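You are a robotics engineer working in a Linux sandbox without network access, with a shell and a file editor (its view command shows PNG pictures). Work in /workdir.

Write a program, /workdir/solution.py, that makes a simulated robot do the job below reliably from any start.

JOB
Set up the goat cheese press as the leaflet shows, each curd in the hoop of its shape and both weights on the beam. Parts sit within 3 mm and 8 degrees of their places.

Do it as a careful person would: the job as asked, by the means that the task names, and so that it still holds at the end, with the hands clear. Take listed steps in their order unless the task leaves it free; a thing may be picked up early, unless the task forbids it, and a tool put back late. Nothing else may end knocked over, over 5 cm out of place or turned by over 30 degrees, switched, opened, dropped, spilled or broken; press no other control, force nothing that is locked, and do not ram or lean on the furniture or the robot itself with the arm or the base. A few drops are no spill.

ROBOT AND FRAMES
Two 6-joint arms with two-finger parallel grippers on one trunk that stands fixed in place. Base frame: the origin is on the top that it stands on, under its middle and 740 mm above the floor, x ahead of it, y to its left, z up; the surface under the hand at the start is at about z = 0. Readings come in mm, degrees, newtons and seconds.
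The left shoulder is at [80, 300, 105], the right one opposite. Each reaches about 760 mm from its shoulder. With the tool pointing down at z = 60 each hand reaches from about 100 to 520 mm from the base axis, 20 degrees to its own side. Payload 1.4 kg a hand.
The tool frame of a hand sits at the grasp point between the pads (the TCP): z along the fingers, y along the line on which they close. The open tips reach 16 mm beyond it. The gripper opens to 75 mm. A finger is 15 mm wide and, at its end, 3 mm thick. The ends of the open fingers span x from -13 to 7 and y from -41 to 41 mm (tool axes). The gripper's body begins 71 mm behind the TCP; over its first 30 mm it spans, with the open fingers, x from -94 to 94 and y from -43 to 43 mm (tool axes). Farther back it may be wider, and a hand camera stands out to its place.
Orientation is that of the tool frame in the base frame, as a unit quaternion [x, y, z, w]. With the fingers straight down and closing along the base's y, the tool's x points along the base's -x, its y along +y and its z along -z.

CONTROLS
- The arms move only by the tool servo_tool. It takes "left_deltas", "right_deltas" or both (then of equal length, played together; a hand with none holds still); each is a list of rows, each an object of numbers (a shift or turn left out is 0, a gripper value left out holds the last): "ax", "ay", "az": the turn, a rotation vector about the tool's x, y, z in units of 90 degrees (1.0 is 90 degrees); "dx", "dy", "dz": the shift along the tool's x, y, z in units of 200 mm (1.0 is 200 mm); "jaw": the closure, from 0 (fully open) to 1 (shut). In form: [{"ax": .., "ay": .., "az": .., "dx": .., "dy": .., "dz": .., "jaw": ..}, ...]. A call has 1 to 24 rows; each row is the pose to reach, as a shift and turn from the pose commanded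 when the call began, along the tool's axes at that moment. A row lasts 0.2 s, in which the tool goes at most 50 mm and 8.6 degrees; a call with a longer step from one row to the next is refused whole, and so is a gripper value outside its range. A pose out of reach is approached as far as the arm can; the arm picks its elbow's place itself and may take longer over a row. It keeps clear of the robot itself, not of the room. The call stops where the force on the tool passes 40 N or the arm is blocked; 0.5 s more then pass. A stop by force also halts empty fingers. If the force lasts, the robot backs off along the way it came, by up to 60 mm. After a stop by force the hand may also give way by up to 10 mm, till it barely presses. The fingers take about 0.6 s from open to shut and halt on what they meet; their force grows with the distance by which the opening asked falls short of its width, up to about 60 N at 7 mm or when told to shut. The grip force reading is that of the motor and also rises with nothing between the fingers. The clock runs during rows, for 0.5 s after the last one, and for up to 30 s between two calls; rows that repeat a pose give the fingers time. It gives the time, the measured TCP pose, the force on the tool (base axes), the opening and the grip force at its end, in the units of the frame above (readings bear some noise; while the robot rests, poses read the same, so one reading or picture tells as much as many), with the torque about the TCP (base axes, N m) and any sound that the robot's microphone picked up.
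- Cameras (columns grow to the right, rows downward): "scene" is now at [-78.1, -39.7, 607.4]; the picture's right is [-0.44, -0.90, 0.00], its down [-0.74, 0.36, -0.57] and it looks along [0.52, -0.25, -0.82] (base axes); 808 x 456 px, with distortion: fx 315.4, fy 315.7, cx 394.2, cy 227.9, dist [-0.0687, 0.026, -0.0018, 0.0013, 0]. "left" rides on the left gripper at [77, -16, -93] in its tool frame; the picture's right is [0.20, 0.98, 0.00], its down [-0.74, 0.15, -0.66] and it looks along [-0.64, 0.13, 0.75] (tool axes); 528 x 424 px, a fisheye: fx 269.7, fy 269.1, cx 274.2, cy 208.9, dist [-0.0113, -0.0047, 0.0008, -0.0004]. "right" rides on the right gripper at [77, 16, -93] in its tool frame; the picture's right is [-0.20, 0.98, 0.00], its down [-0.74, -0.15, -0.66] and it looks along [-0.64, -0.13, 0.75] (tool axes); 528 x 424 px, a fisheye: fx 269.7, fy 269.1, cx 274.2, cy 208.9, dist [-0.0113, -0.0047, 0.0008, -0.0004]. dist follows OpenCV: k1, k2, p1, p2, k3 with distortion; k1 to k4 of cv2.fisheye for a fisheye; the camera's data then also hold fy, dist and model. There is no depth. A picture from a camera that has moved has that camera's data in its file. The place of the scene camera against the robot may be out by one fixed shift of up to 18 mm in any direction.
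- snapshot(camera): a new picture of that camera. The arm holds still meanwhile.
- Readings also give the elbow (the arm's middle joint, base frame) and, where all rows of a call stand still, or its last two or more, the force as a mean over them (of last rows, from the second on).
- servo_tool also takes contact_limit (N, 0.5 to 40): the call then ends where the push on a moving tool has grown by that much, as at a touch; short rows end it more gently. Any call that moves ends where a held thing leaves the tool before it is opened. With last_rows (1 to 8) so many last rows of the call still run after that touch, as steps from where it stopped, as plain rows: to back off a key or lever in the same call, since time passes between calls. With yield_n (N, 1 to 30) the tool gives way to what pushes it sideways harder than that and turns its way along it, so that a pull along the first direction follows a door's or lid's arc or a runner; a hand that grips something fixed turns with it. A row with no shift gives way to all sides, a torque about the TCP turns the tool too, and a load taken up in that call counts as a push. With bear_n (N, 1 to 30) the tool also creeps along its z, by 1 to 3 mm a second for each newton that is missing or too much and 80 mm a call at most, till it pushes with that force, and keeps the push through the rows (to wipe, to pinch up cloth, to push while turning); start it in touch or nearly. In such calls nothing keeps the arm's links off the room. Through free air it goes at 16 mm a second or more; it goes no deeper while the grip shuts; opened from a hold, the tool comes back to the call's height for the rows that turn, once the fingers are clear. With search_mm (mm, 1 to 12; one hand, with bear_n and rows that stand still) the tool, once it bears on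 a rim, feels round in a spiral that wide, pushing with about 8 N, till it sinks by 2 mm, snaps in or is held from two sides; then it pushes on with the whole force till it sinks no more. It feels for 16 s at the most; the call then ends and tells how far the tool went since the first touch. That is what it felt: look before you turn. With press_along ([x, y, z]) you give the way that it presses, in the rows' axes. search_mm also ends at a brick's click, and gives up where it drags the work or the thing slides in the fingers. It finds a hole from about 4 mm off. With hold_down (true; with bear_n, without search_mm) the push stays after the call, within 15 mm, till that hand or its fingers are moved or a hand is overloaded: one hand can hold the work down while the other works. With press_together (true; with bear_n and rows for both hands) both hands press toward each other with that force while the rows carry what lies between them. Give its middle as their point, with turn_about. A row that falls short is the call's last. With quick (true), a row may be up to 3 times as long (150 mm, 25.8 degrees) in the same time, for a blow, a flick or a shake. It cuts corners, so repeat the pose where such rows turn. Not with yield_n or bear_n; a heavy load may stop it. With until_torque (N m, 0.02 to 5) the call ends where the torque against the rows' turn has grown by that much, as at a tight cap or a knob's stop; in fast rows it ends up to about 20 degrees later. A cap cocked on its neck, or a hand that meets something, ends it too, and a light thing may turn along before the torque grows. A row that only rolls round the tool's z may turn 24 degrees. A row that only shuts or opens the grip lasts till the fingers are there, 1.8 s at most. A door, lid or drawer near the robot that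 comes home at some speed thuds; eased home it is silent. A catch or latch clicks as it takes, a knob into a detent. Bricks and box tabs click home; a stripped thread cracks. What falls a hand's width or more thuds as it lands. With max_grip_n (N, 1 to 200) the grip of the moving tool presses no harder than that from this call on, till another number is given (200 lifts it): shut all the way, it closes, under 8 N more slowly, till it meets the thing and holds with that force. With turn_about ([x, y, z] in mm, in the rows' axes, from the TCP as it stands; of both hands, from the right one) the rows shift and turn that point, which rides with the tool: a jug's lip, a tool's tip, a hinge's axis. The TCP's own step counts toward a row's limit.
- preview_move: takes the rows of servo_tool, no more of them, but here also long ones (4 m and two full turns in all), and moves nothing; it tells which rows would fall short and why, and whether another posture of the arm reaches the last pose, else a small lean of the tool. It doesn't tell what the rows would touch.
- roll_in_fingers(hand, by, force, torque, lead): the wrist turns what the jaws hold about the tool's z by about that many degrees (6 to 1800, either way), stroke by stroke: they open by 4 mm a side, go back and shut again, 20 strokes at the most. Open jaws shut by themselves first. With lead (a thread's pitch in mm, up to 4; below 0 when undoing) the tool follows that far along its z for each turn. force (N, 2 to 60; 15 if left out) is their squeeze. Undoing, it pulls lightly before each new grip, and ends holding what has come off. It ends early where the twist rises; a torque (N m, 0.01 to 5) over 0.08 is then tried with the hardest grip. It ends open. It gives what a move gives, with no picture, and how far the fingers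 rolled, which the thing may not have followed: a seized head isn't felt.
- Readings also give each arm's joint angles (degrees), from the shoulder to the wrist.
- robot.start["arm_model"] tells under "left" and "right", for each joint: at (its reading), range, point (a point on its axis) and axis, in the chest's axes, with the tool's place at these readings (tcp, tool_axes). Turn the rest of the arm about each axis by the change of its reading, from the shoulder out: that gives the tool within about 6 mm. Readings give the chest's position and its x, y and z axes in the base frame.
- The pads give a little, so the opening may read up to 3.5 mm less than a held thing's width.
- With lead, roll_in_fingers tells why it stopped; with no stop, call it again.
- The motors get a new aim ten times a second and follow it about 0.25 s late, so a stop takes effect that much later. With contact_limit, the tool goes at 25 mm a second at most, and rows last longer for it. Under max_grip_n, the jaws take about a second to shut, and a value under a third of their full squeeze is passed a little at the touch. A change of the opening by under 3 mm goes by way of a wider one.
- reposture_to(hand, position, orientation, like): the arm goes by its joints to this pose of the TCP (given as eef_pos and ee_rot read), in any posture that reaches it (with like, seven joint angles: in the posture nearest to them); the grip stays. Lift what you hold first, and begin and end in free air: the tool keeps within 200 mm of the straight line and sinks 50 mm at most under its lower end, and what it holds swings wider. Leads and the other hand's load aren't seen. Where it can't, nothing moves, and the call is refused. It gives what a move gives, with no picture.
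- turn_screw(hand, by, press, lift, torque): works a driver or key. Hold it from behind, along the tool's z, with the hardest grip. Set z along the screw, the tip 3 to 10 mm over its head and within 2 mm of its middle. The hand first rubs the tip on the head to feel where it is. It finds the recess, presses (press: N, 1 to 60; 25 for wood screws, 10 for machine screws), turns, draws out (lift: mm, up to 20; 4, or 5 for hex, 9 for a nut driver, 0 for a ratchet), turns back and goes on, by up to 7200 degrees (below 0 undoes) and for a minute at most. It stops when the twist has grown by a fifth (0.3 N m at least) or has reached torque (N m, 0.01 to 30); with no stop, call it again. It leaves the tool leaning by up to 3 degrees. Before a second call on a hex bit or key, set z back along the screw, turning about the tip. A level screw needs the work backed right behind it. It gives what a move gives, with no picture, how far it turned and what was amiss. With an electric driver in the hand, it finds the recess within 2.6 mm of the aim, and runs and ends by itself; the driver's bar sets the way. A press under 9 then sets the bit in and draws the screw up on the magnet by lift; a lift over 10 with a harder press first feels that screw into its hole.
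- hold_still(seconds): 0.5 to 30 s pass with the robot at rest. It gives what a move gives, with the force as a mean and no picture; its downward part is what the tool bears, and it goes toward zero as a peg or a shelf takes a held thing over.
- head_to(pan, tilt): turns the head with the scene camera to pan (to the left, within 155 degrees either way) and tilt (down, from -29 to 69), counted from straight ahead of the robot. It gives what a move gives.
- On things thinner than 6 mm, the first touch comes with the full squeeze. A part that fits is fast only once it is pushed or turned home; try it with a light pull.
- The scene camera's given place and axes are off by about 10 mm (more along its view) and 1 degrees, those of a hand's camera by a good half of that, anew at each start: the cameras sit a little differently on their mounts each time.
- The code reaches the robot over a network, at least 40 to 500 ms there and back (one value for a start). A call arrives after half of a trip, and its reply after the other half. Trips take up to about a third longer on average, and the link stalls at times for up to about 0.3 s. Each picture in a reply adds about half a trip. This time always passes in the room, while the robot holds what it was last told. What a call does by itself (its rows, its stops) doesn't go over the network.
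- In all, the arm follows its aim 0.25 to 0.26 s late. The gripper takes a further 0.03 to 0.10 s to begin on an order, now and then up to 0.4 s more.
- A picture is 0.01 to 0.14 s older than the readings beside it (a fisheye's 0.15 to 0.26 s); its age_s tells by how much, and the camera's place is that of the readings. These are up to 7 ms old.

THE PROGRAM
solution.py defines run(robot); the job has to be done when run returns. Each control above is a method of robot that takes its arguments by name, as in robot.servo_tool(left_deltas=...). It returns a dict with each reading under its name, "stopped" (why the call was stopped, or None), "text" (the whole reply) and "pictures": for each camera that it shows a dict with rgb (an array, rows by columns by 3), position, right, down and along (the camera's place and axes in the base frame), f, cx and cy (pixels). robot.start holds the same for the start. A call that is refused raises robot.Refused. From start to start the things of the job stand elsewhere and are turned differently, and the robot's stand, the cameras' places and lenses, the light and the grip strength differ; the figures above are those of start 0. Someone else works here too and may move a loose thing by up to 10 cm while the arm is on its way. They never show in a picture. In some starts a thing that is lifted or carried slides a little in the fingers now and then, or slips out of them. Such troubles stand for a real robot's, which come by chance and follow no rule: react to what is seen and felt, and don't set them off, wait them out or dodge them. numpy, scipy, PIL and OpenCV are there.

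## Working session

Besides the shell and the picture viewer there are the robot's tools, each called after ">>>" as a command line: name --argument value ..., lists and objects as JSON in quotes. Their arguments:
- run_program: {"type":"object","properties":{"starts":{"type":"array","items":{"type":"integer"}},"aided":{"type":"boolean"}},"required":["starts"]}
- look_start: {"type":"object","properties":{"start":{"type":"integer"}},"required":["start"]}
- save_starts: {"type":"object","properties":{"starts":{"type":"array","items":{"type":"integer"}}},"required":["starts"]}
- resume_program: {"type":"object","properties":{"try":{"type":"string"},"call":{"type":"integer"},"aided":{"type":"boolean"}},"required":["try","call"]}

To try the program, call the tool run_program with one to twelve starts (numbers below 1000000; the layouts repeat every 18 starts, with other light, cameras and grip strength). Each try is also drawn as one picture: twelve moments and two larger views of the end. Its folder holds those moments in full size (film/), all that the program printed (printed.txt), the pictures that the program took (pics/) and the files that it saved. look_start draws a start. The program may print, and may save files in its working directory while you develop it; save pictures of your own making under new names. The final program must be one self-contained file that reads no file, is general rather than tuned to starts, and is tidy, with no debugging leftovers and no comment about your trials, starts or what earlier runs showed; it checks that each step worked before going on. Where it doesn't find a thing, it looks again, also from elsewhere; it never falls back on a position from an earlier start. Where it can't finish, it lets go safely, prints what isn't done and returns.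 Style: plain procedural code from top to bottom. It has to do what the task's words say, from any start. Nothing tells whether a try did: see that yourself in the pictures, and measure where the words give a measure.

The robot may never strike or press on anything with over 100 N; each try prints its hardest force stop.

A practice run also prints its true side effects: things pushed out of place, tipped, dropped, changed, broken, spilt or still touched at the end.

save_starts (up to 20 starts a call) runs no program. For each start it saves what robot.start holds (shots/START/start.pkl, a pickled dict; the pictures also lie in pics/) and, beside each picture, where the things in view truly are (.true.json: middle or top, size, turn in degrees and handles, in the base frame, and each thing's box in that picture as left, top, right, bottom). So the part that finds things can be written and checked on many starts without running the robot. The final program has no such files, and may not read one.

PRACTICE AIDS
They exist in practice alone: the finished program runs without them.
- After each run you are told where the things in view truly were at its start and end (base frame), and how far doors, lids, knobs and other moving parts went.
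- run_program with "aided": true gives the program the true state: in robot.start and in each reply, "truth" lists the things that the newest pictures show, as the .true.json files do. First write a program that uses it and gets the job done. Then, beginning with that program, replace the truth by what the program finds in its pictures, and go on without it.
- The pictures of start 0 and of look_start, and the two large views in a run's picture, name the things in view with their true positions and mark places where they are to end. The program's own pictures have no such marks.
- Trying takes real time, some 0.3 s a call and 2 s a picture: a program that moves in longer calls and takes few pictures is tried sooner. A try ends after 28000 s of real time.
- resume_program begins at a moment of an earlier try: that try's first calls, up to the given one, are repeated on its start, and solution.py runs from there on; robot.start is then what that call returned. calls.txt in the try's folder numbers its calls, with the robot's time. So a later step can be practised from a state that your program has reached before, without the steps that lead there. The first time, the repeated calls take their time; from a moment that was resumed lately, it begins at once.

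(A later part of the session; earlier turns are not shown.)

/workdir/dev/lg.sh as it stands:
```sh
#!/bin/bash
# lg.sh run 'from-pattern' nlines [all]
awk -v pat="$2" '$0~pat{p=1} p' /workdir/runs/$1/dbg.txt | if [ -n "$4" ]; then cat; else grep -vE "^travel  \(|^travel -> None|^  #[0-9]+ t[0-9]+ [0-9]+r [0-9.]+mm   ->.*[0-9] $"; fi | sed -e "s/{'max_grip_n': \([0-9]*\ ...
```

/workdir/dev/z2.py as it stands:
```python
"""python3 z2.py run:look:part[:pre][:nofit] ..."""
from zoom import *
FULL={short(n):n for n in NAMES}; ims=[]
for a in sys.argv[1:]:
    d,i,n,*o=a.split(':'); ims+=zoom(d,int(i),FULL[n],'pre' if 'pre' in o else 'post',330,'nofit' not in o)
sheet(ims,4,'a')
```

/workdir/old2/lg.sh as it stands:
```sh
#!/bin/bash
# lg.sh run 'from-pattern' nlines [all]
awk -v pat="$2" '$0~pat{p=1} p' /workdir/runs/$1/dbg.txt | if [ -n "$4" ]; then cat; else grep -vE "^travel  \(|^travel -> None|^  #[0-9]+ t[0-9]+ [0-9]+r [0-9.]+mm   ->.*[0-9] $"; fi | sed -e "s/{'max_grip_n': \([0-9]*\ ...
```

>>> run_program --starts '[0,3,5,6,7,8]' --aided true

```text
start 0: the program ran to its end; ended at 747 s after 465 calls; force stops 0; side effects: none; picture: runs/012_start0/film.png
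truly, at the start (base frame, mm): cheese press base middle [310.0, -290.0, 76.0], turned -96.0 degrees; whey tray middle [452.0, -115.0, 8.0], turned -89.0 degrees; round drain plate middle [244.0, -54.0, 8.0], turned -67.0 degrees; round cheese hoop middle [137.0, -471.0, 25.0], turned -114.0 degrees; round curd middle [317.0, -724.0, 23.0], turned -87.0 degrees; round follower middle [337.0, 66.0, 20.0], turned -71.0 degrees; oval drain plate middle [239.0, -512.0, 8.0], turned -73.0 degrees; oval cheese hoop middle [231.0, 61.0, 25.0], turned -82.0 degrees; oval curd middle [402.0, -730.0, 23.0], turned -103.0 degrees; oval follower middle [352.0, -586.0, 20.0], turned -73.0 degrees; square drain plate middle [355.0, -68.0, 8.0], turned -84.0 degrees; square cheese hoop middle [357.0, -502.0, 25.0], turned -96.0 degrees; square curd middle [232.0, -719.0, 23.0], turned -90.0 degrees; square follower middle [316.0, 176.0, 20.0], turned -109.0 degrees; press beam middle [436.0, -454.0, 20.0], turned -87.0 degrees; iron weight middle [459.0, 63.0, 16.0], turned -102.0 degrees
truly, at the end (base frame, mm): cheese press base middle [310.0, -290.0, 76.0], turned -96.0 degrees; whey tray middle [309.0, -290.0, 29.0], turned -96.0 degrees; round drain plate middle [316.0, -212.0, 33.0], turned -167.0 degrees; round cheese hoop middle [316.0, -212.0, 58.0], turned -89.0 degrees; round follower middle [317.0, -211.0, 91.0], turned -108.0 degrees; oval drain plate middle [309.0, -291.0, 33.0], turned 85.0 degrees; oval cheese hoop middle [309.0, -292.0, 58.0], turned -95.0 degrees; oval follower middle [310.0, -291.0, 91.0], turned -95.0 degrees; square drain plate middle [301.0, -367.0, 33.0], turned 174.0 degrees; square cheese hoop middle [301.0, -366.0, 58.0], turned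 -6.0 degrees; square follower middle [302.0, -366.0, 91.0], turned 174.0 degrees; press beam middle [310.0, -290.0, 131.0], turned -95.0 degrees; iron weight middle [314.0, -244.0, 142.0], turned -128.0 degrees; iron weight middle [306.0, -334.0, 142.0], turned -103.0 degrees; cheese press leaflet middle [690.0, -133.0, 133.0], turned -90.0 degrees
tray True [1.1 -0.1 0.1 -0.3] call 39
square plate True [0.4 -0.1 0.1 -0.2] call 77
round plate True [0.5 0.0 0.0 0.0] call 108
oval plate True [0.9 0.0 0.0 0.4] call 139
square hoop True [1.2 0.1 0.1 -0.2] call 172
round hoop True [0.5 0.0 0.0 0.0] call 206
oval hoop True [0.3 0.0 0.0 0.8] call 230
square curd True [0.8 0.0 0.0 0.2] call 260
round curd True [0.7 -0.0 0.0 0.0] call 285
oval curd True [0.5 -0.0 0.1 0.3] call 309
square follower True [0.8 -0.0 0.2 -0.1] call 335
round follower True [0.8 -0.1 0.2 0.0] call 359
oval follower True [0.5 -0.1 0.1 0.6] call 384
beam True [0.7 -0.0 0.2 -0.0] call 410
first weight True [0.9 -0.1 0.0 0.0] call 443
second weight True [1.2 -0.1 0.0 0.0] call 464
real 1328 sim 747.0 calls 465 looks 134

start 3: the program ran to its end; ended at 786 s after 474 calls; force stops 0; side effects: none; picture: runs/012_start3/film.png
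truly, at the start (base frame, mm): cheese press base middle [308.0, -272.0, 76.0], turned -92.0 degrees; whey tray middle [456.0, -132.0, 8.0], turned -97.0 degrees; round drain plate middle [177.0, -150.0, 8.0], turned -58.0 degrees; round cheese hoop middle [183.0, -558.0, 25.0], turned -97.0 degrees; round curd middle [305.0, -734.0, 23.0], turned -75.0 degrees; round follower middle [346.0, 34.0, 20.0], turned -103.0 degrees; oval drain plate middle [163.0, -464.0, 8.0], turned -79.0 degrees; oval cheese hoop middle [231.0, 56.0, 25.0], turned -127.0 degrees; oval curd middle [389.0, -722.0, 23.0], turned -91.0 degrees; oval follower middle [256.0, -590.0, 20.0], turned -103.0 degrees; square drain plate middle [347.0, -53.0, 8.0], turned -82.0 degrees; square cheese hoop middle [341.0, -501.0, 25.0], turned -70.0 degrees; square curd middle [221.0, -745.0, 23.0], turned -78.0 degrees; square follower middle [355.0, 154.0, 20.0], turned -106.0 degrees; press beam middle [453.0, -485.0, 20.0], turned -81.0 degrees; iron weight middle [441.0, 96.0, 16.0], turned -72.0 degrees
truly, at the end (base frame, mm): cheese press base middle [308.0, -272.0, 76.0], turned -92.0 degrees; whey tray middle [307.0, -272.0, 29.0], turned -92.0 degrees; round drain plate middle [310.0, -193.0, 33.0], turned -156.0 degrees; round cheese hoop middle [311.0, -194.0, 58.0], turned -67.0 degrees; round follower middle [310.0, -193.0, 91.0], turned -119.0 degrees; oval drain plate middle [307.0, -273.0, 33.0], turned 88.0 degrees; oval cheese hoop middle [307.0, -274.0, 58.0], turned -92.0 degrees; oval follower middle [307.0, -273.0, 91.0], turned -92.0 degrees; square drain plate middle [304.0, -349.0, 33.0], turned 178.0 degrees; square cheese hoop middle [305.0, -349.0, 58.0], turned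 -2.0 degrees; square follower middle [304.0, -349.0, 91.0], turned 178.0 degrees; press beam middle [309.0, -272.0, 131.0], turned 88.0 degrees; iron weight middle [307.0, -317.0, 142.0], turned -13.0 degrees; iron weight middle [309.0, -228.0, 142.0], turned -74.0 degrees; cheese press leaflet middle [648.0, -122.0, 133.0], turned -93.0 degrees
tray True [0.4 -0.2 0.1 -0.3] call 38
square plate True [0.4 -0.0 0.0 0.1] call 64
round plate True [0.7 0.0 0.0 0.0] call 97
oval plate True [1.1 -0.0 0.0 -0.2] call 128
square hoop True [0.9 -0.0 0.0 0.0] call 154
round hoop True [0.6 -0.0 0.0 0.0] call 177
oval hoop True [0.6 -0.0 0.0 -0.0] call 201
square curd True [0.7 0.0 0.1 -0.0] call 230
round curd True [0.7 0.0 0.0 0.0] call 274
oval curd True [0.4 -0.0 0.1 0.5] call 303
square follower True [0.3 -0.1 0.1 0.0] call 330
round follower True [0.2 -0.1 0.1 0.0] call 359
oval follower True [0.6 -0.1 0.0 -0.4] call 383
beam True [0.2 0.1 0.1 0.3] call 408
first weight True [0.4 -0.1 0.1 0.0] call 434
second weight True [0.9 -0.1 0.1 0.0] call 473
real 1414 sim 786.0 calls 474 looks 139

start 5: the program ran to its end; ended at 783 s after 436 calls; force stops 0; side effects: none; picture: runs/012_start5/film.png
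truly, at the start (base frame, mm): cheese press base middle [235.0, -276.0, 76.0], turned -77.0 degrees; whey tray middle [430.0, -152.0, 8.0], turned -95.0 degrees; round drain plate middle [212.0, -60.0, 8.0], turned -86.0 degrees; round cheese hoop middle [196.0, -599.0, 25.0], turned -81.0 degrees; round curd middle [207.0, -708.0, 23.0], turned -76.0 degrees; round follower middle [236.0, 32.0, 20.0], turned -69.0 degrees; oval drain plate middle [120.0, -527.0, 8.0], turned -83.0 degrees; oval cheese hoop middle [122.0, 6.0, 25.0], turned -73.0 degrees; oval curd middle [291.0, -697.0, 23.0], turned -92.0 degrees; oval follower middle [313.0, -597.0, 20.0], turned -77.0 degrees; square drain plate middle [300.0, -55.0, 8.0], turned -99.0 degrees; square cheese hoop middle [237.0, -513.0, 25.0], turned -73.0 degrees; square curd middle [123.0, -718.0, 23.0], turned -79.0 degrees; square follower middle [305.0, 133.0, 20.0], turned -114.0 degrees; press beam middle [407.0, -467.0, 20.0], turned -88.0 degrees; iron weight middle [423.0, 82.0, 16.0], turned -120.0 degrees
truly, at the end (base frame, mm): cheese press base middle [235.0, -276.0, 76.0], turned -77.0 degrees; whey tray middle [234.0, -275.0, 29.0], turned -77.0 degrees; round drain plate middle [217.0, -199.0, 33.0], turned -178.0 degrees; round cheese hoop middle [217.0, -199.0, 58.0], turned -30.0 degrees; round follower middle [217.0, -199.0, 91.0], turned -107.0 degrees; oval drain plate middle [235.0, -277.0, 33.0], turned -76.0 degrees; oval cheese hoop middle [234.0, -277.0, 58.0], turned -76.0 degrees; oval follower middle [233.0, -277.0, 91.0], turned -76.0 degrees; square drain plate middle [252.0, -351.0, 33.0], turned -168.0 degrees; square cheese hoop middle [251.0, -351.0, 58.0], turned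 102.0 degrees; square follower middle [252.0, -352.0, 91.0], turned -168.0 degrees; press beam middle [236.0, -276.0, 131.0], turned -77.0 degrees; iron weight middle [247.0, -320.0, 142.0], turned -170.0 degrees; iron weight middle [226.0, -233.0, 142.0], turned -5.0 degrees; cheese press leaflet middle [638.0, -65.0, 133.0], turned -91.0 degrees
tray True [0.8 -0.0 0.1 -0.1] call 42
square plate True [0.5 0.1 0.0 -0.6] call 68
round plate True [0.3 0.0 0.0 0.0] call 98
oval plate True [0.1 0.0 0.0 0.9] call 123
square hoop True [0.7 0.1 0.0 -0.1] call 147
round hoop True [0.6 0.1 0.0 0.0] call 175
oval hoop True [1.3 0.0 0.6 0.2] call 200
square curd True [0.5 0.0 0.0 0.1] call 224
round curd True [0.5 -0.0 0.0 0.0] call 256
oval curd True [0.1 -0.1 0.0 0.7] call 277
square follower True [0.4 -0.0 0.1 -0.3] call 301
round follower True [0.2 -0.0 0.1 0.0] call 325
oval follower True [0.8 -0.0 0.0 -0.0] call 350
beam True [1.2 0.1 0.1 -0.2] call 372
first weight True [1.0 -0.0 0.0 0.0] call 401
second weight True [1.4 -0.0 0.0 0.0] call 435
real 1430 sim 783.3 calls 436 looks 127

start 6: the program ran to its end; ended at 948 s after 500 calls; force stops 0; side effects: none; picture: runs/012_start6/film.png
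truly, at the start (base frame, mm): cheese press base middle [266.0, -283.0, 76.0], turned -86.0 degrees; whey tray middle [451.0, -84.0, 8.0], turned -87.0 degrees; round drain plate middle [186.0, -48.0, 8.0], turned -77.0 degrees; round cheese hoop middle [150.0, -607.0, 25.0], turned -106.0 degrees; round curd middle [379.0, -727.0, 23.0], turned -88.0 degrees; round follower middle [348.0, 35.0, 20.0], turned -83.0 degrees; oval drain plate middle [224.0, -505.0, 8.0], turned -95.0 degrees; oval cheese hoop middle [263.0, 51.0, 25.0], turned -128.0 degrees; oval curd middle [463.0, -735.0, 23.0], turned -104.0 degrees; oval follower middle [346.0, -617.0, 20.0], turned -79.0 degrees; square drain plate middle [343.0, -57.0, 8.0], turned -85.0 degrees; square cheese hoop middle [355.0, -488.0, 25.0], turned -85.0 degrees; square curd middle [294.0, -720.0, 23.0], turned -91.0 degrees; square follower middle [319.0, 147.0, 20.0], turned -63.0 degrees; press beam middle [440.0, -422.0, 20.0], turned -85.0 degrees; iron weight middle [434.0, 95.0, 16.0], turned -99.0 degrees
truly, at the end (base frame, mm): cheese press base middle [266.0, -283.0, 76.0], turned -86.0 degrees; whey tray middle [265.0, -284.0, 29.0], turned -86.0 degrees; round drain plate middle [260.0, -207.0, 33.0], turned 176.0 degrees; round cheese hoop middle [260.0, -207.0, 58.0], turned -63.0 degrees; round follower middle [261.0, -207.0, 91.0], turned -103.0 degrees; oval drain plate middle [265.0, -286.0, 33.0], turned 94.0 degrees; oval cheese hoop middle [265.0, -285.0, 58.0], turned -87.0 degrees; oval follower middle [265.0, -285.0, 91.0], turned -86.0 degrees; square drain plate middle [270.0, -362.0, 33.0], turned -176.0 degrees; square cheese hoop middle [270.0, -362.0, 58.0], turned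 4.0 degrees; square follower middle [270.0, -362.0, 91.0], turned -177.0 degrees; press beam middle [267.0, -283.0, 131.0], turned 94.0 degrees; iron weight middle [269.0, -328.0, 142.0], turned -162.0 degrees; iron weight middle [264.0, -238.0, 142.0], turned -59.0 degrees; cheese press leaflet middle [654.0, -10.0, 133.0], turned -92.0 degrees
tray True [1.1 -0.0 0.0 -0.0] call 52
square plate True [0.3 0.1 0.0 -0.2] call 82
round plate True [0.1 0.0 0.0 0.0] call 106
oval plate True [0.4 0.1 0.0 0.4] call 134
square hoop True [1.2 0.1 0.0 0.4] call 162
round hoop True [0.7 0.0 0.0 0.0] call 185
oval hoop True [0.6 0.1 0.1 -0.1] call 208
square curd True [0.1 0.0 0.0 0.1] call 241
round curd True [0.7 0.0 0.0 0.0] call 267
oval curd True [0.5 -0.1 0.0 0.2] call 339
square follower True [1.1 -0.0 0.1 0.0] call 375
round follower True [0.4 -0.1 0.1 0.0] call 397
oval follower True [0.2 -0.1 0.1 0.3] call 421
beam True [0.9 0.1 0.1 0.2] call 447
first weight True [0.4 -0.1 0.0 0.0] call 474
second weight True [0.4 -0.0 0.0 0.0] call 499
real 1677 sim 948.2 calls 500 looks 146

start 7: the program ran to its end; ended at 808 s after 466 calls; force stops 0; side effects: none; picture: runs/012_start7/film.png
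truly, at the start (base frame, mm): cheese press base middle [279.0, -285.0, 76.0], turned -101.0 degrees; whey tray middle [458.0, -166.0, 8.0], turned -92.0 degrees; round drain plate middle [218.0, -62.0, 8.0], turned -94.0 degrees; round cheese hoop middle [200.0, -628.0, 25.0], turned -87.0 degrees; round curd middle [428.0, -733.0, 23.0], turned -69.0 degrees; round follower middle [243.0, 58.0, 20.0], turned -90.0 degrees; oval drain plate middle [252.0, -512.0, 8.0], turned -80.0 degrees; oval cheese hoop middle [165.0, 41.0, 25.0], turned -101.0 degrees; oval curd middle [510.0, -711.0, 23.0], turned -85.0 degrees; oval follower middle [335.0, -608.0, 20.0], turned -97.0 degrees; square drain plate middle [356.0, -46.0, 8.0], turned -88.0 degrees; square cheese hoop middle [328.0, -511.0, 25.0], turned -86.0 degrees; square follower middle [306.0, 152.0, 20.0], turned -114.0 degrees; press beam middle [423.0, -477.0, 20.0], turned -90.0 degrees; iron weight middle [468.0, 59.0, 16.0], turned -76.0 degrees; iron weight middle [532.0, -455.0, 16.0], turned -122.0 degrees
truly, at the end (base frame, mm): cheese press base middle [314.0, -238.0, 76.0], turned -101.0 degrees; whey tray middle [314.0, -239.0, 29.0], turned -101.0 degrees; round drain plate middle [328.0, -162.0, 33.0], turned 150.0 degrees; round cheese hoop middle [328.0, -162.0, 58.0], turned -57.0 degrees; round follower middle [328.0, -162.0, 91.0], turned -143.0 degrees; oval drain plate middle [313.0, -240.0, 33.0], turned 79.0 degrees; oval cheese hoop middle [313.0, -240.0, 58.0], turned -101.0 degrees; oval follower middle [313.0, -240.0, 91.0], turned -101.0 degrees; square drain plate middle [299.0, -315.0, 33.0], turned -100.0 degrees; square cheese hoop middle [300.0, -316.0, 58.0],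 turned -10.0 degrees; square follower middle [300.0, -315.0, 91.0], turned 171.0 degrees; press beam middle [315.0, -238.0, 131.0], turned 79.0 degrees; iron weight middle [323.0, -194.0, 142.0], turned -104.0 degrees; iron weight middle [305.0, -282.0, 142.0], turned -99.0 degrees; cheese press leaflet middle [661.0, -36.0, 133.0], turned -93.0 degrees
tray True [0.7 -0.1 0.1 0.2] call 51
square plate True [0.3 0.0 0.0 0.8] call 81
round plate True [0.1 0.0 0.0 0.0] call 117
oval plate True [0.9 0.1 0.0 -0.2] call 145
square hoop True [0.7 0.1 0.0 0.2] call 172
round hoop True [0.8 0.1 0.0 0.0] call 198
oval hoop True [1.0 0.1 0.0 0.3] call 221
square curd True [0.2 0.0 0.0 0.2] call 246
round curd True [0.3 -0.0 0.1 0.0] call 273
oval curd True [1.0 -0.1 0.1 -1.5] call 309
square follower True [0.8 -0.0 0.0 0.8] call 335
round follower True [1.0 0.0 0.5 0.0] call 362
oval follower True [0.4 -0.1 0.1 0.2] call 384
beam True [0.4 0.0 0.2 0.1] call 414
first weight True [0.4 -0.0 0.1 0.0] call 441
second weight True [0.6 -0.0 0.0 0.0] call 465
real 1414 sim 808.0 calls 466 looks 138

start 8: the program ran to its end; ended at 806 s after 480 calls; force stops 0; side effects: none; picture: runs/012_start8/film.png
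truly, at the start (base frame, mm): cheese press base middle [269.0, -282.0, 76.0], turned -100.0 degrees; whey tray middle [461.0, -130.0, 8.0], turned -99.0 degrees; round drain plate middle [176.0, -45.0, 8.0], turned -49.0 degrees; round cheese hoop middle [238.0, -599.0, 25.0], turned -91.0 degrees; round curd middle [329.0, -733.0, 23.0], turned -62.0 degrees; round follower middle [355.0, 47.0, 20.0], turned -74.0 degrees; oval drain plate middle [213.0, -508.0, 8.0], turned -110.0 degrees; oval cheese hoop middle [255.0, 61.0, 25.0], turned -85.0 degrees; oval curd middle [408.0, -703.0, 23.0], turned -78.0 degrees; oval follower middle [305.0, -597.0, 20.0], turned -93.0 degrees; square drain plate middle [342.0, -40.0, 8.0], turned -86.0 degrees; square cheese hoop middle [328.0, -502.0, 25.0], turned -87.0 degrees; square curd middle [250.0, -764.0, 23.0], turned -65.0 degrees; square follower middle [295.0, 181.0, 20.0], turned -57.0 degrees; press beam middle [442.0, -459.0, 20.0], turned -95.0 degrees; iron weight middle [521.0, 72.0, 16.0], turned -86.0 degrees
truly, at the end (base frame, mm): cheese press base middle [269.0, -282.0, 76.0], turned -100.0 degrees; whey tray middle [268.0, -282.0, 29.0], turned -100.0 degrees; round drain plate middle [281.0, -205.0, 33.0], turned -170.0 degrees; round cheese hoop middle [281.0, -205.0, 58.0], turned -67.0 degrees; round follower middle [282.0, -205.0, 91.0], turned -102.0 degrees; oval drain plate middle [268.0, -284.0, 33.0], turned -99.0 degrees; oval cheese hoop middle [267.0, -284.0, 58.0], turned -98.0 degrees; oval follower middle [268.0, -283.0, 91.0], turned -99.0 degrees; square drain plate middle [255.0, -359.0, 33.0], turned 170.0 degrees; square cheese hoop middle [254.0, -359.0, 58.0], turned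 -10.0 degrees; square follower middle [254.0, -358.0, 91.0], turned 170.0 degrees; press beam middle [269.0, -283.0, 131.0], turned 80.0 degrees; iron weight middle [263.0, -327.0, 142.0], turned -133.0 degrees; iron weight middle [277.0, -239.0, 142.0], turned -59.0 degrees; cheese press leaflet middle [672.0, -43.0, 133.0], turned -88.0 degrees
tray True [0.9 -0.0 0.0 -0.1] call 73
square plate True [0.6 0.1 0.0 -0.3] call 99
round plate True [0.6 0.0 0.0 0.0] call 127
oval plate True [0.6 0.0 0.0 0.7] call 153
square hoop True [1.3 0.1 0.0 0.2] call 179
round hoop True [2.2 0.1 0.0 0.0] call 201
oval hoop True [0.8 0.1 0.0 0.2] call 233
square curd True [0.3 0.0 0.1 -0.0] call 257
round curd True [0.7 -0.0 0.1 0.0] call 285
oval curd True [0.9 -0.0 0.1 0.1] call 317
square follower True [0.3 0.0 0.3 -0.1] call 342
round follower True [0.1 0.0 0.2 0.0] call 364
oval follower True [0.4 -0.0 0.1 -0.1] call 390
beam True [0.7 -0.0 0.2 -0.0] call 422
first weight True [0.3 0.2 0.1 0.0] call 450
second weight True [1.7 0.0 0.1 0.0] call 479
real 1499 sim 805.5 calls 480 looks 141
```

```bash
cd /workdir; mkdir -p old3; cp dev/p*.py old3/; for r in 0 3 5 6 7 8; do echo == $r; grep -h "SEATED" runs/012_start$r/dbg.txt | awk '{print}' | sed 's/SEATED? //' | cut -c1-110 | awk '/False/ || 1' | grep -E "False|[ \[-]2\.[0-9].*\]$|[ \[-][3-9]\.[0-9].*\]$" ; grep -hE "set_aside  ?[a-z]|lose  ?\(|-> False|MISSING|STOP|no free|thud|ound" runs/012_start$r/dbg.txt | grep -v "round" | cut -c1-140 | head -12; done
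```

```text
== 0
round plate est True [0.5 0.0 0.0 0.0] true True [-0.2 -2.2 0.0 0.0 0.0]
round hoop est True [0.5 0.0 0.0 0.0] true True [-0.2 -2.2 0.0 0.0 0.0]
round curd est True [0.7 -0.0 0.0 0.0] true True [-0.1 -3.2 0.0 0.0 0.0]
round follower est True [0.8 -0.1 0.2 0.0] true True [-1.2 -2.3 0.0 0.0 0.0]
== 3
oval plate est True [1.1 -0.0 0.0 -0.2] true True [0.1 -2.0 0.0 0.0 0.0]
oval hoop est True [0.6 -0.0 0.0 -0.0] true True [0.1 -2.0 0.0 0.0 0.0]
oval follower est True [0.6 -0.1 0.0 -0.4] true True [0.1 -2.0 0.0 0.0 0.0]
first weight est True [0.4 -0.1 0.1 0.0] true False [-327.4 120.1 -127.0 0.0 0.0]
second weight est True [0.9 -0.1 0.1 0.0] true False [0.0 0.6 0.0 180.0 0.0]
line_up -> False
set_in_seat -> False
  #446 t742 17r 233.3mm   -> [440.2 61.7 202.3] F [-2.5 -2.5 -1.8] op 0.0 39.7 STOP stopped in row 12 (right hand): the held thing left the 
set_in_seat -> False
lose  (call 446, real 1314s)
 L131 lea100/4  MISSING {'second weight'} play [0.8 -0.2 0.5] tool [424.9 68.8 246.5]
== 5
oval curd est True [0.1 -0.1 0.0 0.7] true True [-0.3 -1.2 0.0 0.0 2.0]
oval follower est True [0.8 -0.0 0.0 -0.0] true True [-0.5 -2.2 0.0 0.0 1.0]
first weight est True [1.0 -0.0 0.0 0.0] true False [-261.5 263.7 -127.0 0.0 0.0]
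  #121 t228 5r 42.2mm   -> [234.0 -274.4 53.7] F [1.3 0.6 1.0] op 43.3 0.1 STOP stopped in row 3 (right hand): the held thing left the tool;
== 6
first weight est True [0.4 -0.1 0.0 0.0] true False [-320.4 194.0 -127.0 0.0 0.0]
 L65 sc!49/2 rc100/2 boa94/2 oc99/0  MISSING {'square curd'} play [0.5 0.5 -0.3] tool [280.4 -711.6 43.1]
close_on -> False
pick_up -> False
close_on -> False
pick_up -> False
line_up -> False
set_in_seat -> False
set_aside oval curd (call 297, real 972s)
== 7
oval curd est True [1.0 -0.1 0.1 -1.5] true True [2.1 -0.4 0.0 0.0 -1.0]
square follower est True [0.8 -0.0 0.0 0.8] true True [0.3 0.9 0.0 0.0 2.0]
 L5 bea99/1 bas95/1 sh85/1 oc88/2 sw99/0 boa!50/1 op100/3 new rh MISSING {'board'} play [-0.0 0.3 -0.1] tool [247.1 -369.7 194.6]
 L6 bas87/1 bea99/1 sh90/3 rh93/1 sc89/0 rc89/7 sw98/1 op100/1  MISSING {'board'} play [-0.3 0.1 0.4] tool [164.1 -489.7 195.2]
 L7 bea99/2 sh95/2 rh94/2 rc88/1 sc85/1 sw98/1 op100/0 new of MISSING {'board'} play [-0.4 -0.6 -0.3] tool [274.5 -544.8 206.0]
close_on -> False
pick_up -> False
== 8
round hoop est True [2.2 0.1 0.0 0.0] true True [0.1 -1.6 0.0 0.0 0.0]
oval hoop est True [0.8 0.1 0.0 0.2] true True [1.3 -1.6 0.0 0.0 2.0]
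square curd est True [0.3 0.0 0.1 -0.0] true True [-0.4 -2.6 0.0 0.0 0.0]
oval curd est True [0.9 -0.0 0.1 0.1] true True [0.2 -0.8 0.0 0.0 2.0]
square follower est True [0.3 0.0 0.3 -0.1] true True [-0.4 -2.6 0.0 0.0 0.0]
first weight est True [0.3 0.2 0.1 0.0] true False [-347.4 186.7 -127.0 0.0 0.0]
  #42 t115 15r 210.7mm   -> [411.8 -121.2 35.1] F [1.9 0.8 0.2] op 0.0 40.9 STOP stopped in row 1 (right hand): the held thing left the tool
set_in_seat -> False
set_aside tray (call 42, real 211s)
```

View /workdir/runs/012_start6/film.png

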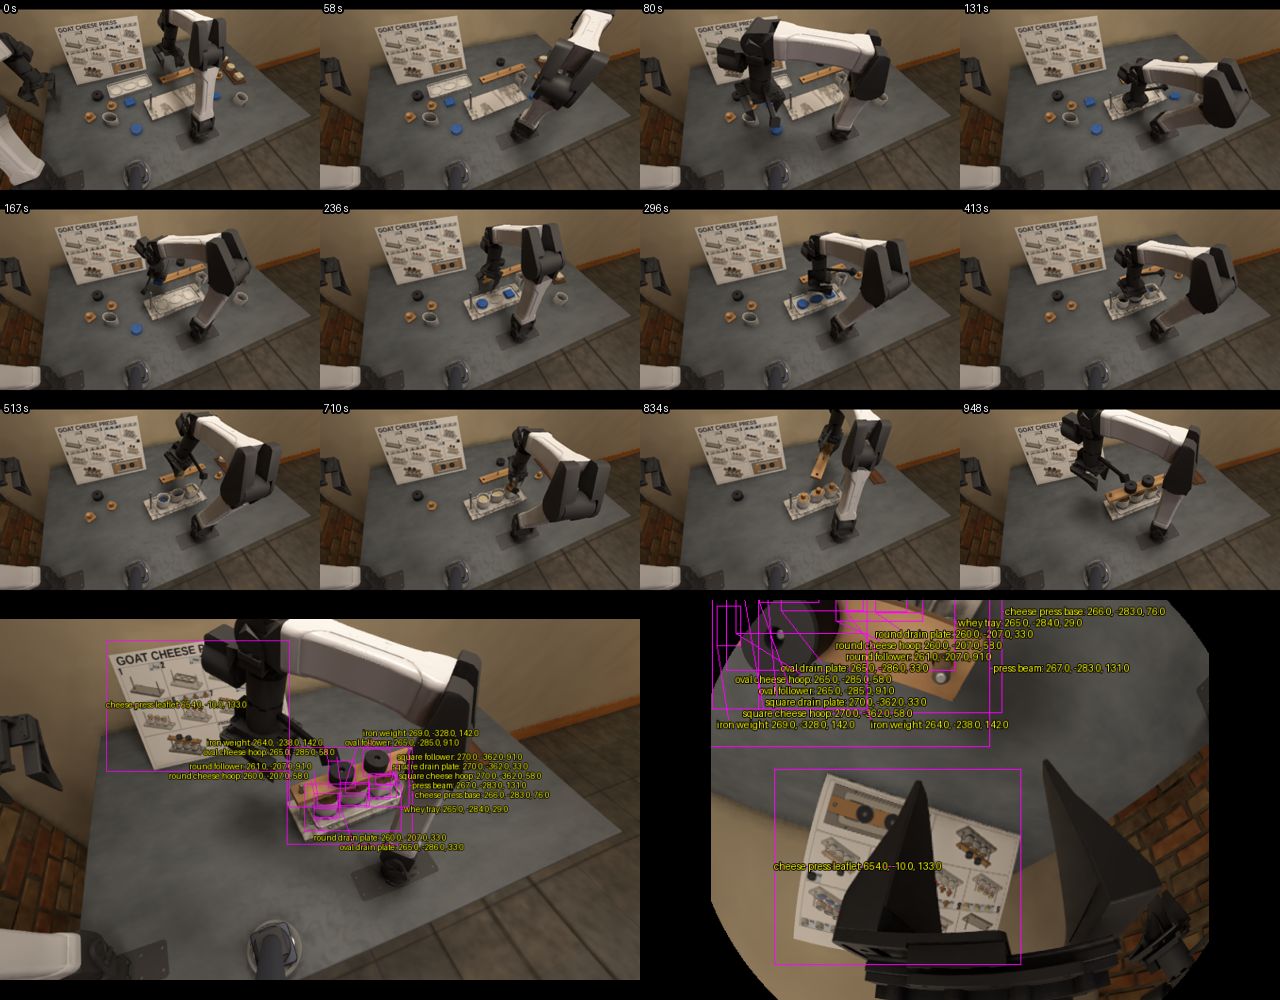

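```bash
cd /workdir/dev; ./lg.sh 012_start3 'put_in_place second weight' 48 all; echo; ./lg.sh 012_start8 'put_in_place tray' 50
```

```text
put_in_place second weight (call 434, real 1271s)
pick_up second weight (call 434, real 1271s)
  #435 t722 2r 0.0mm 0.057 g200 -> [316.0 -234.6 199.2] F [-2.4 -0.4 -1.0] op 70.8 0.1 
travel  (call 435, real 1273s)
  #436 t726 18r 360.7mm   -> [431.9 75.6 57.3] F [3.3 2.9 1.2] op 70.8 0.0 
travel -> None
 L128 sw93/5   tool [418.5 82.2 58.5]
close_on second weight (call 437, real 1281s)
  #438 t728 2r 2.7mm   -> [430.7 76.7 58.2] F [2.2 2.3 -0.1] op 70.8 0.2 
  #439 t730 5r 36.6mm  cl -> [441.0 90.0 27.0] F [0.1 -0.6 0.2] op 70.8 0.0 
 L129 sw93/2   tool [427.3 95.7 27.6]
  #441 t731 2r 4.0mm   -> [441.5 89.7 23.3] F [-1.4 -1.8 -0.6] op 70.8 0.1 
  #442 t732 2r 1.0mm   -> [442.3 90.8 22.6] F [0.6 0.9 0.4] op 70.8 0.0 
  #443 t734 2r 0.0mm 1.0 g200 -> [442.5 91.2 21.9] F [3.5 3.2 0.9] op 54.6 54.5 
close_on -> True
  #444 t735 3r 15.4mm   -> [433.9 82.1 28.3] F [-2.9 -3.3 -6.5] op 54.6 55.3 
 L130 sw79/2   tool [419.5 87.5 26.9]
    sw vs seat [117.1 406.6 -122.8] [1.5 0.0] inhand [6.6 -0.1 21.7]  | truth z [4.0, 38.0] tilt 2 err [-6.9 3.1 -1.1 -1.2]
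pick_up -> True
set_in_seat second weight (call 445, real 1298s)
travel  (call 445, real 1298s)
  #446 t742 17r 233.3mm   -> [440.2 61.7 202.3] F [-2.5 -2.5 -1.8] op 0.0 39.7 STOP stopped in row 12 (right hand): the held thing left the tool; the commanded pose is now the
travel -> stopped in row 12 (right hand): the held thing left the tool; the commanded pose is now the measured one
set_in_seat -> False
lose  (call 446, real 1314s)
  #447 t743 2r 0.0mm 0.138 g200 -> [440.4 62.4 201.3] F [0.2 0.0 -0.2] op 64.3 0.1 
lose -> None
  #448 t745 5r 41.5mm   -> [441.0 61.5 244.0] F [-5.2 -3.7 -2.7] op 64.3 0.0 
 L131 lea100/4  MISSING {'second weight'} tool [424.9 68.8 246.5]
travel  (call 449, real 1320s)
  #450 t748 11r 166.2mm   -> [381.2 -87.6 201.5] F [2.1 1.8 1.3] op 64.3 0.0 
travel -> None
 L132 lea100/1 bea93/2 bas94/1 new sw  tool [372.1 -80.9 204.2]
pick_up second weight (call 451, real 1327s)
  #452 t750 2r 0.0mm 0.057 g200 -> [381.2 -87.3 202.6] F [-2.4 -1.0 -1.6] op 70.3 0.1 
travel  (call 452, real 1329s)
  #453 t753 12r 202.8mm   -> [426.7 48.8 58.8] F [3.3 2.5 1.0] op 70.3 0.0 
travel -> None
 L133 sw93/2   tool [413.7 55.6 59.2]
close_on second weight (call 454, real 1335s)
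  #455 t755 5r 34.5mm  cl -> [435.6 58.2 28.2] F [-4.7 -6.6 -1.0] op 70.3 0.0 
 L134 sw94/8   tool [422.0 64.1 27.6]
  #457 t756 2r 4.1mm   -> [435.9 58.7 25.0] F [-0.9 -1.0 0.2] op 70.3 0.0 
  #458 t757 2r 1.5mm   -> [437.4 60.8 23.8] F [-3.0 -3.4 -1.0] op 70.3 0.1 
  #459 t758 2r 1.4mm   -> [436.3 59.4 22.4] F [-0.5 -1.8 -0.5] op 70.3 0.1 
  #460 t760 2r 0.0mm 1.0 g200 -> [436.4 59.9 23.1] F [1.3 0.8 0.4] op 53.8 55.1 
close_on -> True
  #461 t761 3r 14.8mm   -> [428.8 52.7 31.1] F [-0.1 -0.1 -5.7] op 53.8 54.8 

put_in_place tray (call 29, real 172s)
pick_up tray (call 29, real 173s)
  #30 t94 2r 0.0mm 0.76 g200 -> [243.0 -294.5 188.9] F [1.1 0.1 0.8] op 17.9 0.0 
 L13 tra93/3 bas88/1 oh90/2 sp100/0 rf100/0   tool [412.7 -126.7 59.7]
close_on tray (call 32, real 184s)
  #34 t103 5r 31.8mm  cl -> [411.8 -121.2 25.6] F [1.4 1.6 0.6] op 17.9 0.1 
 L14 tra83/3 bas96/1 sp100/0 oh100/0   tool [410.6 -127.7 26.5]
  #39 t108 2r 0.0mm 1.0 g200 -> [412.3 -120.9 22.1] F [-3.1 -0.7 -0.2] op 2.4 52.9 
close_on -> True
 L15 tra+32/9 bas95/3 sp100/1 oh95/0   tool [410.0 -126.9 35.6]
    tra vs seat [191.8 151.0 -22.1] [0.1 0.2] inhand [1.8 -48.6 35.6]  | truth z [0.0, 15.0] tilt 0 err [0.8 -1.0 -0.1 -0.8]
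pick_up -> True
set_in_seat tray (call 41, real 201s)
  #42 t115 15r 210.7mm   -> [411.8 -121.2 35.1] F [1.9 0.8 0.2] op 0.0 40.9 STOP stopped in row 1 (right hand): the held thing left the tool; the commanded pose is now the mea
travel -> stopped in row 1 (right hand): the held thing left the tool; the commanded pose is now the measured one
set_in_seat -> False
set_aside tray (call 42, real 211s)
 L16 tra!18/2 bas88/2 rp97/0 sp100/0   tool [387.4 -132.4 51.8]
    tra vs seat [170.2 153.3 -6.0] [0.1 9.4] inhand [1.8 -48.6 35.6] [0.0 0.0 0.0] | truth z [0.0, 15.0] tilt 0 err [-20.8 1.3 16.0 8.4]
  #45 t119 5r 16.6mm  cl -> [387.5 -125.8 35.5] F [-0.6 -0.1 0.6] op 0.0 40.5 
  #46 t120 2r 0.0mm 0.781 g200 -> [387.4 -126.0 35.1] F [-1.0 0.5 0.6] op 15.9 0.1 
set_aside -> None
 L17 tra+35/12 bas91/0 rp98/0 sp100/0 oh75/1   tool [378.0 -130.6 77.6]
pick_up tray (call 48, real 222s)
  #49 t124 2r 0.0mm 0.76 g200 -> [388.1 -124.7 77.0] F [-1.4 -0.4 -0.8] op 18.1 0.2 
 L18 tra88/2 oh89/1 rf100/1 sp100/1 bas100/7   tool [497.0 -147.1 59.7]
close_on tray (call 51, real 228s)
  #52 t130 5r 33.1mm  cl -> [507.2 -140.6 29.0] F [-0.7 -0.7 0.7] op 18.1 0.0 
 L19 tra89/5 sp98/1 oh89/1 rf100/0   tool [498.1 -143.9 28.9]
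  #55 t132 2r 0.0mm 1.0 g200 -> [507.0 -137.8 23.3] F [1.5 0.0 0.5] op 2.3 53.1 
close_on -> True
 L20 tra91/1 rf100/1 sp95/2 oh87/1   tool [497.1 -143.3 35.9]
    tra vs seat [189.5 152.5 -9.0] [0.5 0.2] inhand [2.9 48.5 23.2]  | truth z [13.0, 28.0] tilt 0 err [-0.4 0.5 -0.0 -0.8]
pick_up -> True
set_in_seat tray (call 57, real 238s)
line_up tray (call 58, real 246s)
 L21 tra92/0 fw91/1 bea100/0 rp100/1 bas85/1   tool [307.3 -296.8 63.8]
    tra vs seat [-0.2 -1.3 18.1] [0.2 0.3] inhand [2.9 48.5 23.5] [0.1 -0.0 0.0] | truth z [39.0, 56.0] tilt 1 err [-0.2 -0.2 0.1 -0.7]
 L22 tra92/0 fw93/2 bea100/0 rp100/1 bas81/1   tool [308.2 -294.9 57.3]
    tra vs seat [0.9 0.6 11.4] [0.6 0.4] inhand [2.9 48.5 23.5] [0.2 -0.0 0.0] | truth z [32.0, 50.0] tilt 1 err [-0.1 -0.4 0.3 -0.6]
 L23 tra93/0 fw94/1 bea100/0 rp100/1 bas88/1   tool [307.7 -295.6 56.8]
    tra vs seat [0.3 0.2 11.1] [0.1 -0.1] inhand [2.9 48.5 23.5] [0.2 -0.0 0.0] | truth z [32.0, 49.0] tilt 0 err [-0.8 -0.7 1.1 -0.1]
line_up -> True
  #68 t148 4r 12.4mm  cl -> [315.8 -292.1 44.1] F [0.4 -0.4 -0.9] op 2.3 52.7 
 L24 tra92/1 bea100/0 fw91/1 bas100/1   tool [306.5 -295.9 45.5]
    tra vs seat [-1.0 0.0 0.1] [0.2 -0.2] inhand [2.9 48.5 23.5] [0.1 -0.0 0.0] | truth z [22.0, 37.0] tilt 0 err [-0.0 0.1 0.1 -0.2]
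  #70 t149 2r 0.0mm 0.876 g200 -> [316.1 -292.5 44.1] F [-1.3 0.8 0.1] op 8.8 0.1 
set_in_seat -> True
inspect tray (call 71, real 269s)
 L25 tra89/0 bas97/1 sw99/1 sp100/1   tool [238.8 -250.8 78.4]
```

```bash
cd /workdir/dev; grep -E "^  #(3[5-9]|40) " ../runs/012_start8/dbg.txt | cut -c1-200; ./lg.sh 012_start5 '#115 ' 12 all; echo; ./lg.sh 012_start6 'put_in_place oval curd' 75
```

```text
  #36 t105 2r 3.7mm   -> [412.0 -121.3 21.2] F [-1.6 -1.3 -1.1] op 17.9 0.1 
  #37 t106 2r 1.1mm   -> [413.2 -120.1 22.7] F [-1.5 -1.6 -1.5] op 17.9 0.1 
  #38 t107 2r 1.2mm   -> [411.9 -121.2 21.8] F [2.3 0.8 0.1] op 17.9 0.0 
  #39 t108 2r 0.0mm 1.0 {'max_grip_n': 200} -> [412.3 -120.9 22.1] F [-3.1 -0.7 -0.2] op 2.4 52.9 
  #40 t109 3r 13.9mm   -> [411.7 -121.2 34.9] F [-0.5 0.8 -0.7] op 0.0 40.9 
  #115 t221 2r 0.9mm   -> [233.0 -274.3 54.2] F [0.0 -0.7 -1.4] op 36.3 26.4 
  #116 t222 2r 1.1mm   -> [233.3 -274.4 54.2] F [0.4 0.2 0.1] op 36.3 27.0 
 L34 tra91/0 bea99/0 bas88/0 op80/0 fw98/0 rp100/0 sp100/0   tool [231.1 -277.2 55.8]
    op vs seat [-0.3 -0.3 6.5] [0.3 -0.1] inhand [1.1 -0.1 23.3] [-0.3 2.6 -0.4] | truth z [30.0, 49.0] tilt 3 err [0.3 -0.6 0.8 0.8]
line_up -> True
  #118 t224 3r 7.6mm  cl -> [233.5 -275.0 49.1] F [-0.5 0.1 3.9] op 36.3 26.5 
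 L35 tra89/1 bea99/1 bas86/0 fw97/0 rp100/0 op93/1 sp100/0   tool [231.0 -277.3 50.7]
    op vs seat [-0.3 -0.4 1.2] [0.5 0.2] inhand [1.1 -0.2 23.5] [-0.2 2.7 -0.4] | truth z [26.0, 43.0] tilt 2 err [0.3 -0.7 0.5 1.1]
  #120 t226 2r 0.0mm 0.422 g200 -> [233.1 -274.3 47.7] F [-1.2 1.5 0.0] op 44.4 5.1 
set_in_seat -> True
  #121 t228 5r 42.2mm   -> [234.0 -274.4 53.7] F [1.3 0.6 1.0] op 43.3 0.1 STOP stopped in row 3 (right hand): the held thing left the tool; the commanded pose is now the meas
inspect oval plate (call 121, real 396s)

put_in_place oval curd (call 267, real 881s)
pick_up oval curd (call 267, real 881s)
  #268 t537 2r 0.0mm 0.0 g200 -> [223.6 -199.4 133.2] F [0.2 -1.7 0.1] op 74.8 0.1 
 L81 oc95/2 boa98/1   tool [427.0 -719.5 75.3]
close_on oval curd (call 272, real 902s)
  #273 t553 6r 38.9mm  cl -> [456.4 -731.8 48.0] F [-2.1 2.3 -0.9] op 74.8 0.0 
 L82 oc83/12 boa90/2   tool [442.5 -733.4 45.1]
close_on -> False
pick_up -> False
  #279 t561 15r 156.7mm   -> [379.1 -643.6 58.5] F [-0.4 -0.1 -1.2] op 74.8 0.0  REACH: row 9 (row 9: joint 4 at its end (1 is at the shoulder); short by 9.0 mm and 3.0 degree
travel -> fell short
 L83 boa97/3 oc97/0 of91/1 bea100/0   tool [369.5 -643.8 55.9]
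pick_up oval curd (call 280, real 918s)
 L84 oc95/1 boa98/1   tool [425.1 -717.6 76.0]
close_on oval curd (call 282, real 924s)
  #283 t569 6r 40.9mm  cl -> [457.3 -731.7 47.8] F [-2.5 2.0 0.3] op 74.8 0.1 
 L85 oc91/13 boa88/2   tool [443.4 -733.3 44.7]
  #288 t575 2r 0.0mm 1.0 g14 -> [459.8 -731.6 42.8] F [3.0 -2.6 1.2] op 57.9 16.7 
close_on -> True
 L86 oc!28/6 boa98/2   tool [438.6 -725.5 52.0]
    oc vs seat [181.5 -445.8 -20.2] [0.2 -17.6] inhand [13.7 0.0 28.5]  | truth z [20.0, 50.0] tilt 0 err [-9.5 -2.5 1.3 0.1]
pick_up -> True
set_in_seat oval curd (call 290, real 940s)
line_up oval curd (call 292, real 961s)
 L87 sh93/4 rh88/2 bas90/5 boa99/2 tra77/2 of100/2 oh69/1 oc!21/12 bea97/1 rc100/1   tool [256.3 -281.3 124.6]
    oc vs seat [-0.3 -0.4 52.4] [0.5 0.5] inhand [13.7 0.0 28.5] [0.0 0.0 0.0] | truth z [93.0, 123.0] tilt 0 err [-0.2 0.0 0.9 0.2]
 L88 rh86/1 sh85/3 bas90/4 tra77/1 boa100/2 of100/2 oh70/0 oc!25/12 bea99/1 rc100/0   tool [256.8 -280.7 117.9]
    oc vs seat [0.4 0.5 45.6] [0.2 0.1] inhand [13.7 0.0 28.5] [0.0 0.0 0.0] | truth z [86.0, 116.0] tilt 0 err [0.4 0.7 1.1 -0.2]
line_up -> False
set_in_seat -> False
set_aside oval curd (call 297, real 972s)
 L89 bas95/10 tra86/2 boa99/1 of100/2 oc!52/9 bea91/1 rf94/4 fw85/1 rh84/1 sh!43/1 sw100/2   tool [126.7 -455.1 46.4]
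    oc vs seat [-129.4 -171.6 -25.8] [0.4 27.4] inhand [13.7 0.0 28.5] [0.0 0.0 0.0] | truth z [14.0, 45.0] tilt 1 err [-1.5 2.7 1.7 0.1]
  #301 t603 5r 16.0mm  cl -> [123.0 -461.2 30.4] F [0.2 0.4 1.1] op 57.9 16.5 
  #302 t604 2r 0.0mm 0.014 g200 -> [123.1 -460.9 29.9] F [-0.5 -0.2 0.6] op 73.6 0.0 
set_aside -> None
 L90 bas92/12 tra86/1 boa99/0 of100/1 rf!59/6 bea91/1 oc99/0 rh87/14 sh+61/5 fw74/3 sw70/3 oh68/2   tool [96.6 -462.6 73.3]
pick_up oval curd (call 304, real 997s)
  #305 t608 2r 0.0mm 0.303 g200 -> [95.2 -465.1 72.8] F [0.4 -0.8 -0.2] op 52.1 0.0 
 L91 oc91/8 bas87/5 tra73/2 bea100/0   tool [133.5 -463.9 67.0]
close_on oval curd (call 308, real 1008s)
  #309 t618 5r 33.8mm  cl -> [131.2 -463.0 35.0] F [1.0 0.3 1.1] op 52.1 0.1 
 L92 oc87/1 bas76/4 tra72/1   tool [129.1 -457.4 33.1]
  #312 t622 2r 0.0mm 1.0 g14 -> [131.7 -464.6 33.0] F [0.6 -0.1 -0.4] op 35.4 15.7 
close_on -> True
 L93 oc87/2 bas86/6 tra76/1   tool [130.4 -462.6 44.3]
    oc vs seat [-132.5 -177.7 -27.6] [0.2 27.8] inhand [-2.7 0.1 30.9]  | truth z [12.0, 42.0] tilt 0 err [-4.5 2.7 1.9 0.4]
pick_up -> True
set_in_seat oval curd (call 314, real 1019s)
line_up oval curd (call 317, real 1044s)
 L94 tra84/3 bea99/3 bas97/3 oc90/0 oh87/8 rh!66/1 sc100/1 sh100/5 rc96/0   tool [260.3 -277.3 125.3]
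    oc vs seat [-1.3 2.0 53.6] [0.5 -0.2] inhand [-2.5 0.1 30.8] [0.1 0.3 0.2] | truth z [94.0, 124.0] tilt 0 err [-0.2 0.5 1.1 0.5]
 L95 tra87/5 bea99/12 bas98/2 oc92/0 oh88/6 rh!47/0 sc100/4 sh100/2 rc100/2   tool [262.4 -279.3 118.0]
    oc vs seat [1.0 0.0 46.4] [0.2 0.3] inhand [-2.4 0.1 30.7] [0.0 0.2 0.3] | truth z [87.0, 117.0] tilt 0 err [0.0 0.4 0.9 -0.0]
 L96 tra87/4 bea99/6 bas100/2 oc90/0 oh86/3 rh!56/1 sc100/1 sh100/0 rc100/2   tool [262.7 -279.5 118.2]
    oc vs seat [1.3 -0.2 46.6] [0.1 -0.2] inhand [-2.4 0.1 30.6] [-0.0 0.2 0.4] | truth z [87.0, 117.0] tilt 0 err [0.3 0.1 1.1 0.5]
 L97 tra89/4 bea99/6 bas99/1 oc83/0 oh91/4 rh!52/1 sc100/1 sh100/0 rc100/1   tool [262.7 -279.9 118.0]
    oc vs seat [1.5 -0.6 46.5] [0.4 -0.1] inhand [-2.4 0.1 30.6] [-0.0 0.2 0.4] | truth z [86.0, 117.0] tilt 1 err [-0.6 -0.3 1.0 -0.3]
 L98 tra82/4 bea99/5 oc93/0 bas96/2 oh88/8 rh!63/1 sc100/5 sh100/2 rc100/0   tool [262.2 -279.2 117.5]
    oc vs seat [0.6 0.1 46.0] [0.2 -0.1] inhand [-2.4 0.1 30.6] [-0.0 0.2 0.4] | truth z [86.0, 116.0] tilt 0 err [-0.3 0.5 1.5 -0.3]
line_up -> True
  #334 t658 5r 15.9mm  cl -> [265.6 -286.6 103.4] F [-0.1 0.0 1.3] op 35.4 15.5 
 L99 tra83/1 bea99/2 oc81/0 bas99/3 rh!63/1 oh97/11 sc100/5 sh100/2 rc100/2   tool [261.9 -279.3 101.7]
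    oc vs seat [0.4 0.1 30.2] [0.0 -0.1] inhand [-2.3 0.1 30.6] [0.0 0.2 0.4] | truth z [70.0, 101.0] tilt 0 err [-0.6 0.5 1.7 -0.4]
  #336 t660 2r 0.0mm 0.434 g200 -> [265.5 -286.6 103.4] F [0.9 -0.1 0.6] op 42.8 0.0 
set_in_seat -> True
inspect oval curd (call 337, real 1088s)
 L100 tra90/4 bas98/4 rf100/0 rh80/9 sw99/1 sh82/5 sf100/0 oh100/1 oc100/1 bea100/1 sc100/0 rc92/3   tool [233.0 -252.7 130.1]
    oc vs seat [0.4 0.3 -0.1] [0.0 0.2] | truth z [41.0, 71.0] tilt 0 err [-0.6 0.7 0.4 -0.1]
SEATED? oval curd est True [0.5 -0.1 0.0 0.2] true True [1.0 -0.1 0.0 0.0 0.0]
inspect -> True
put_in_place -> True
put_in_place square follower (call 339, real 1095s)
pick_up square follower (call 339, real 1095s)
  #340 t668 2r 0.0mm 0.469 g200 -> [239.8 -260.8 133.1] F [-0.3 0.5 0.8] op 39.6 0.0 
```

```bash
cd /workdir/dev; export OMP_NUM_THREADS=1; python3 z2.py 012_start3:128:sw 012_start3:129:sw 012_start3:133:sw 012_start3:134:sw 012_start8:14:tra 012_start8:15:tra
```

```text
(no output)
```

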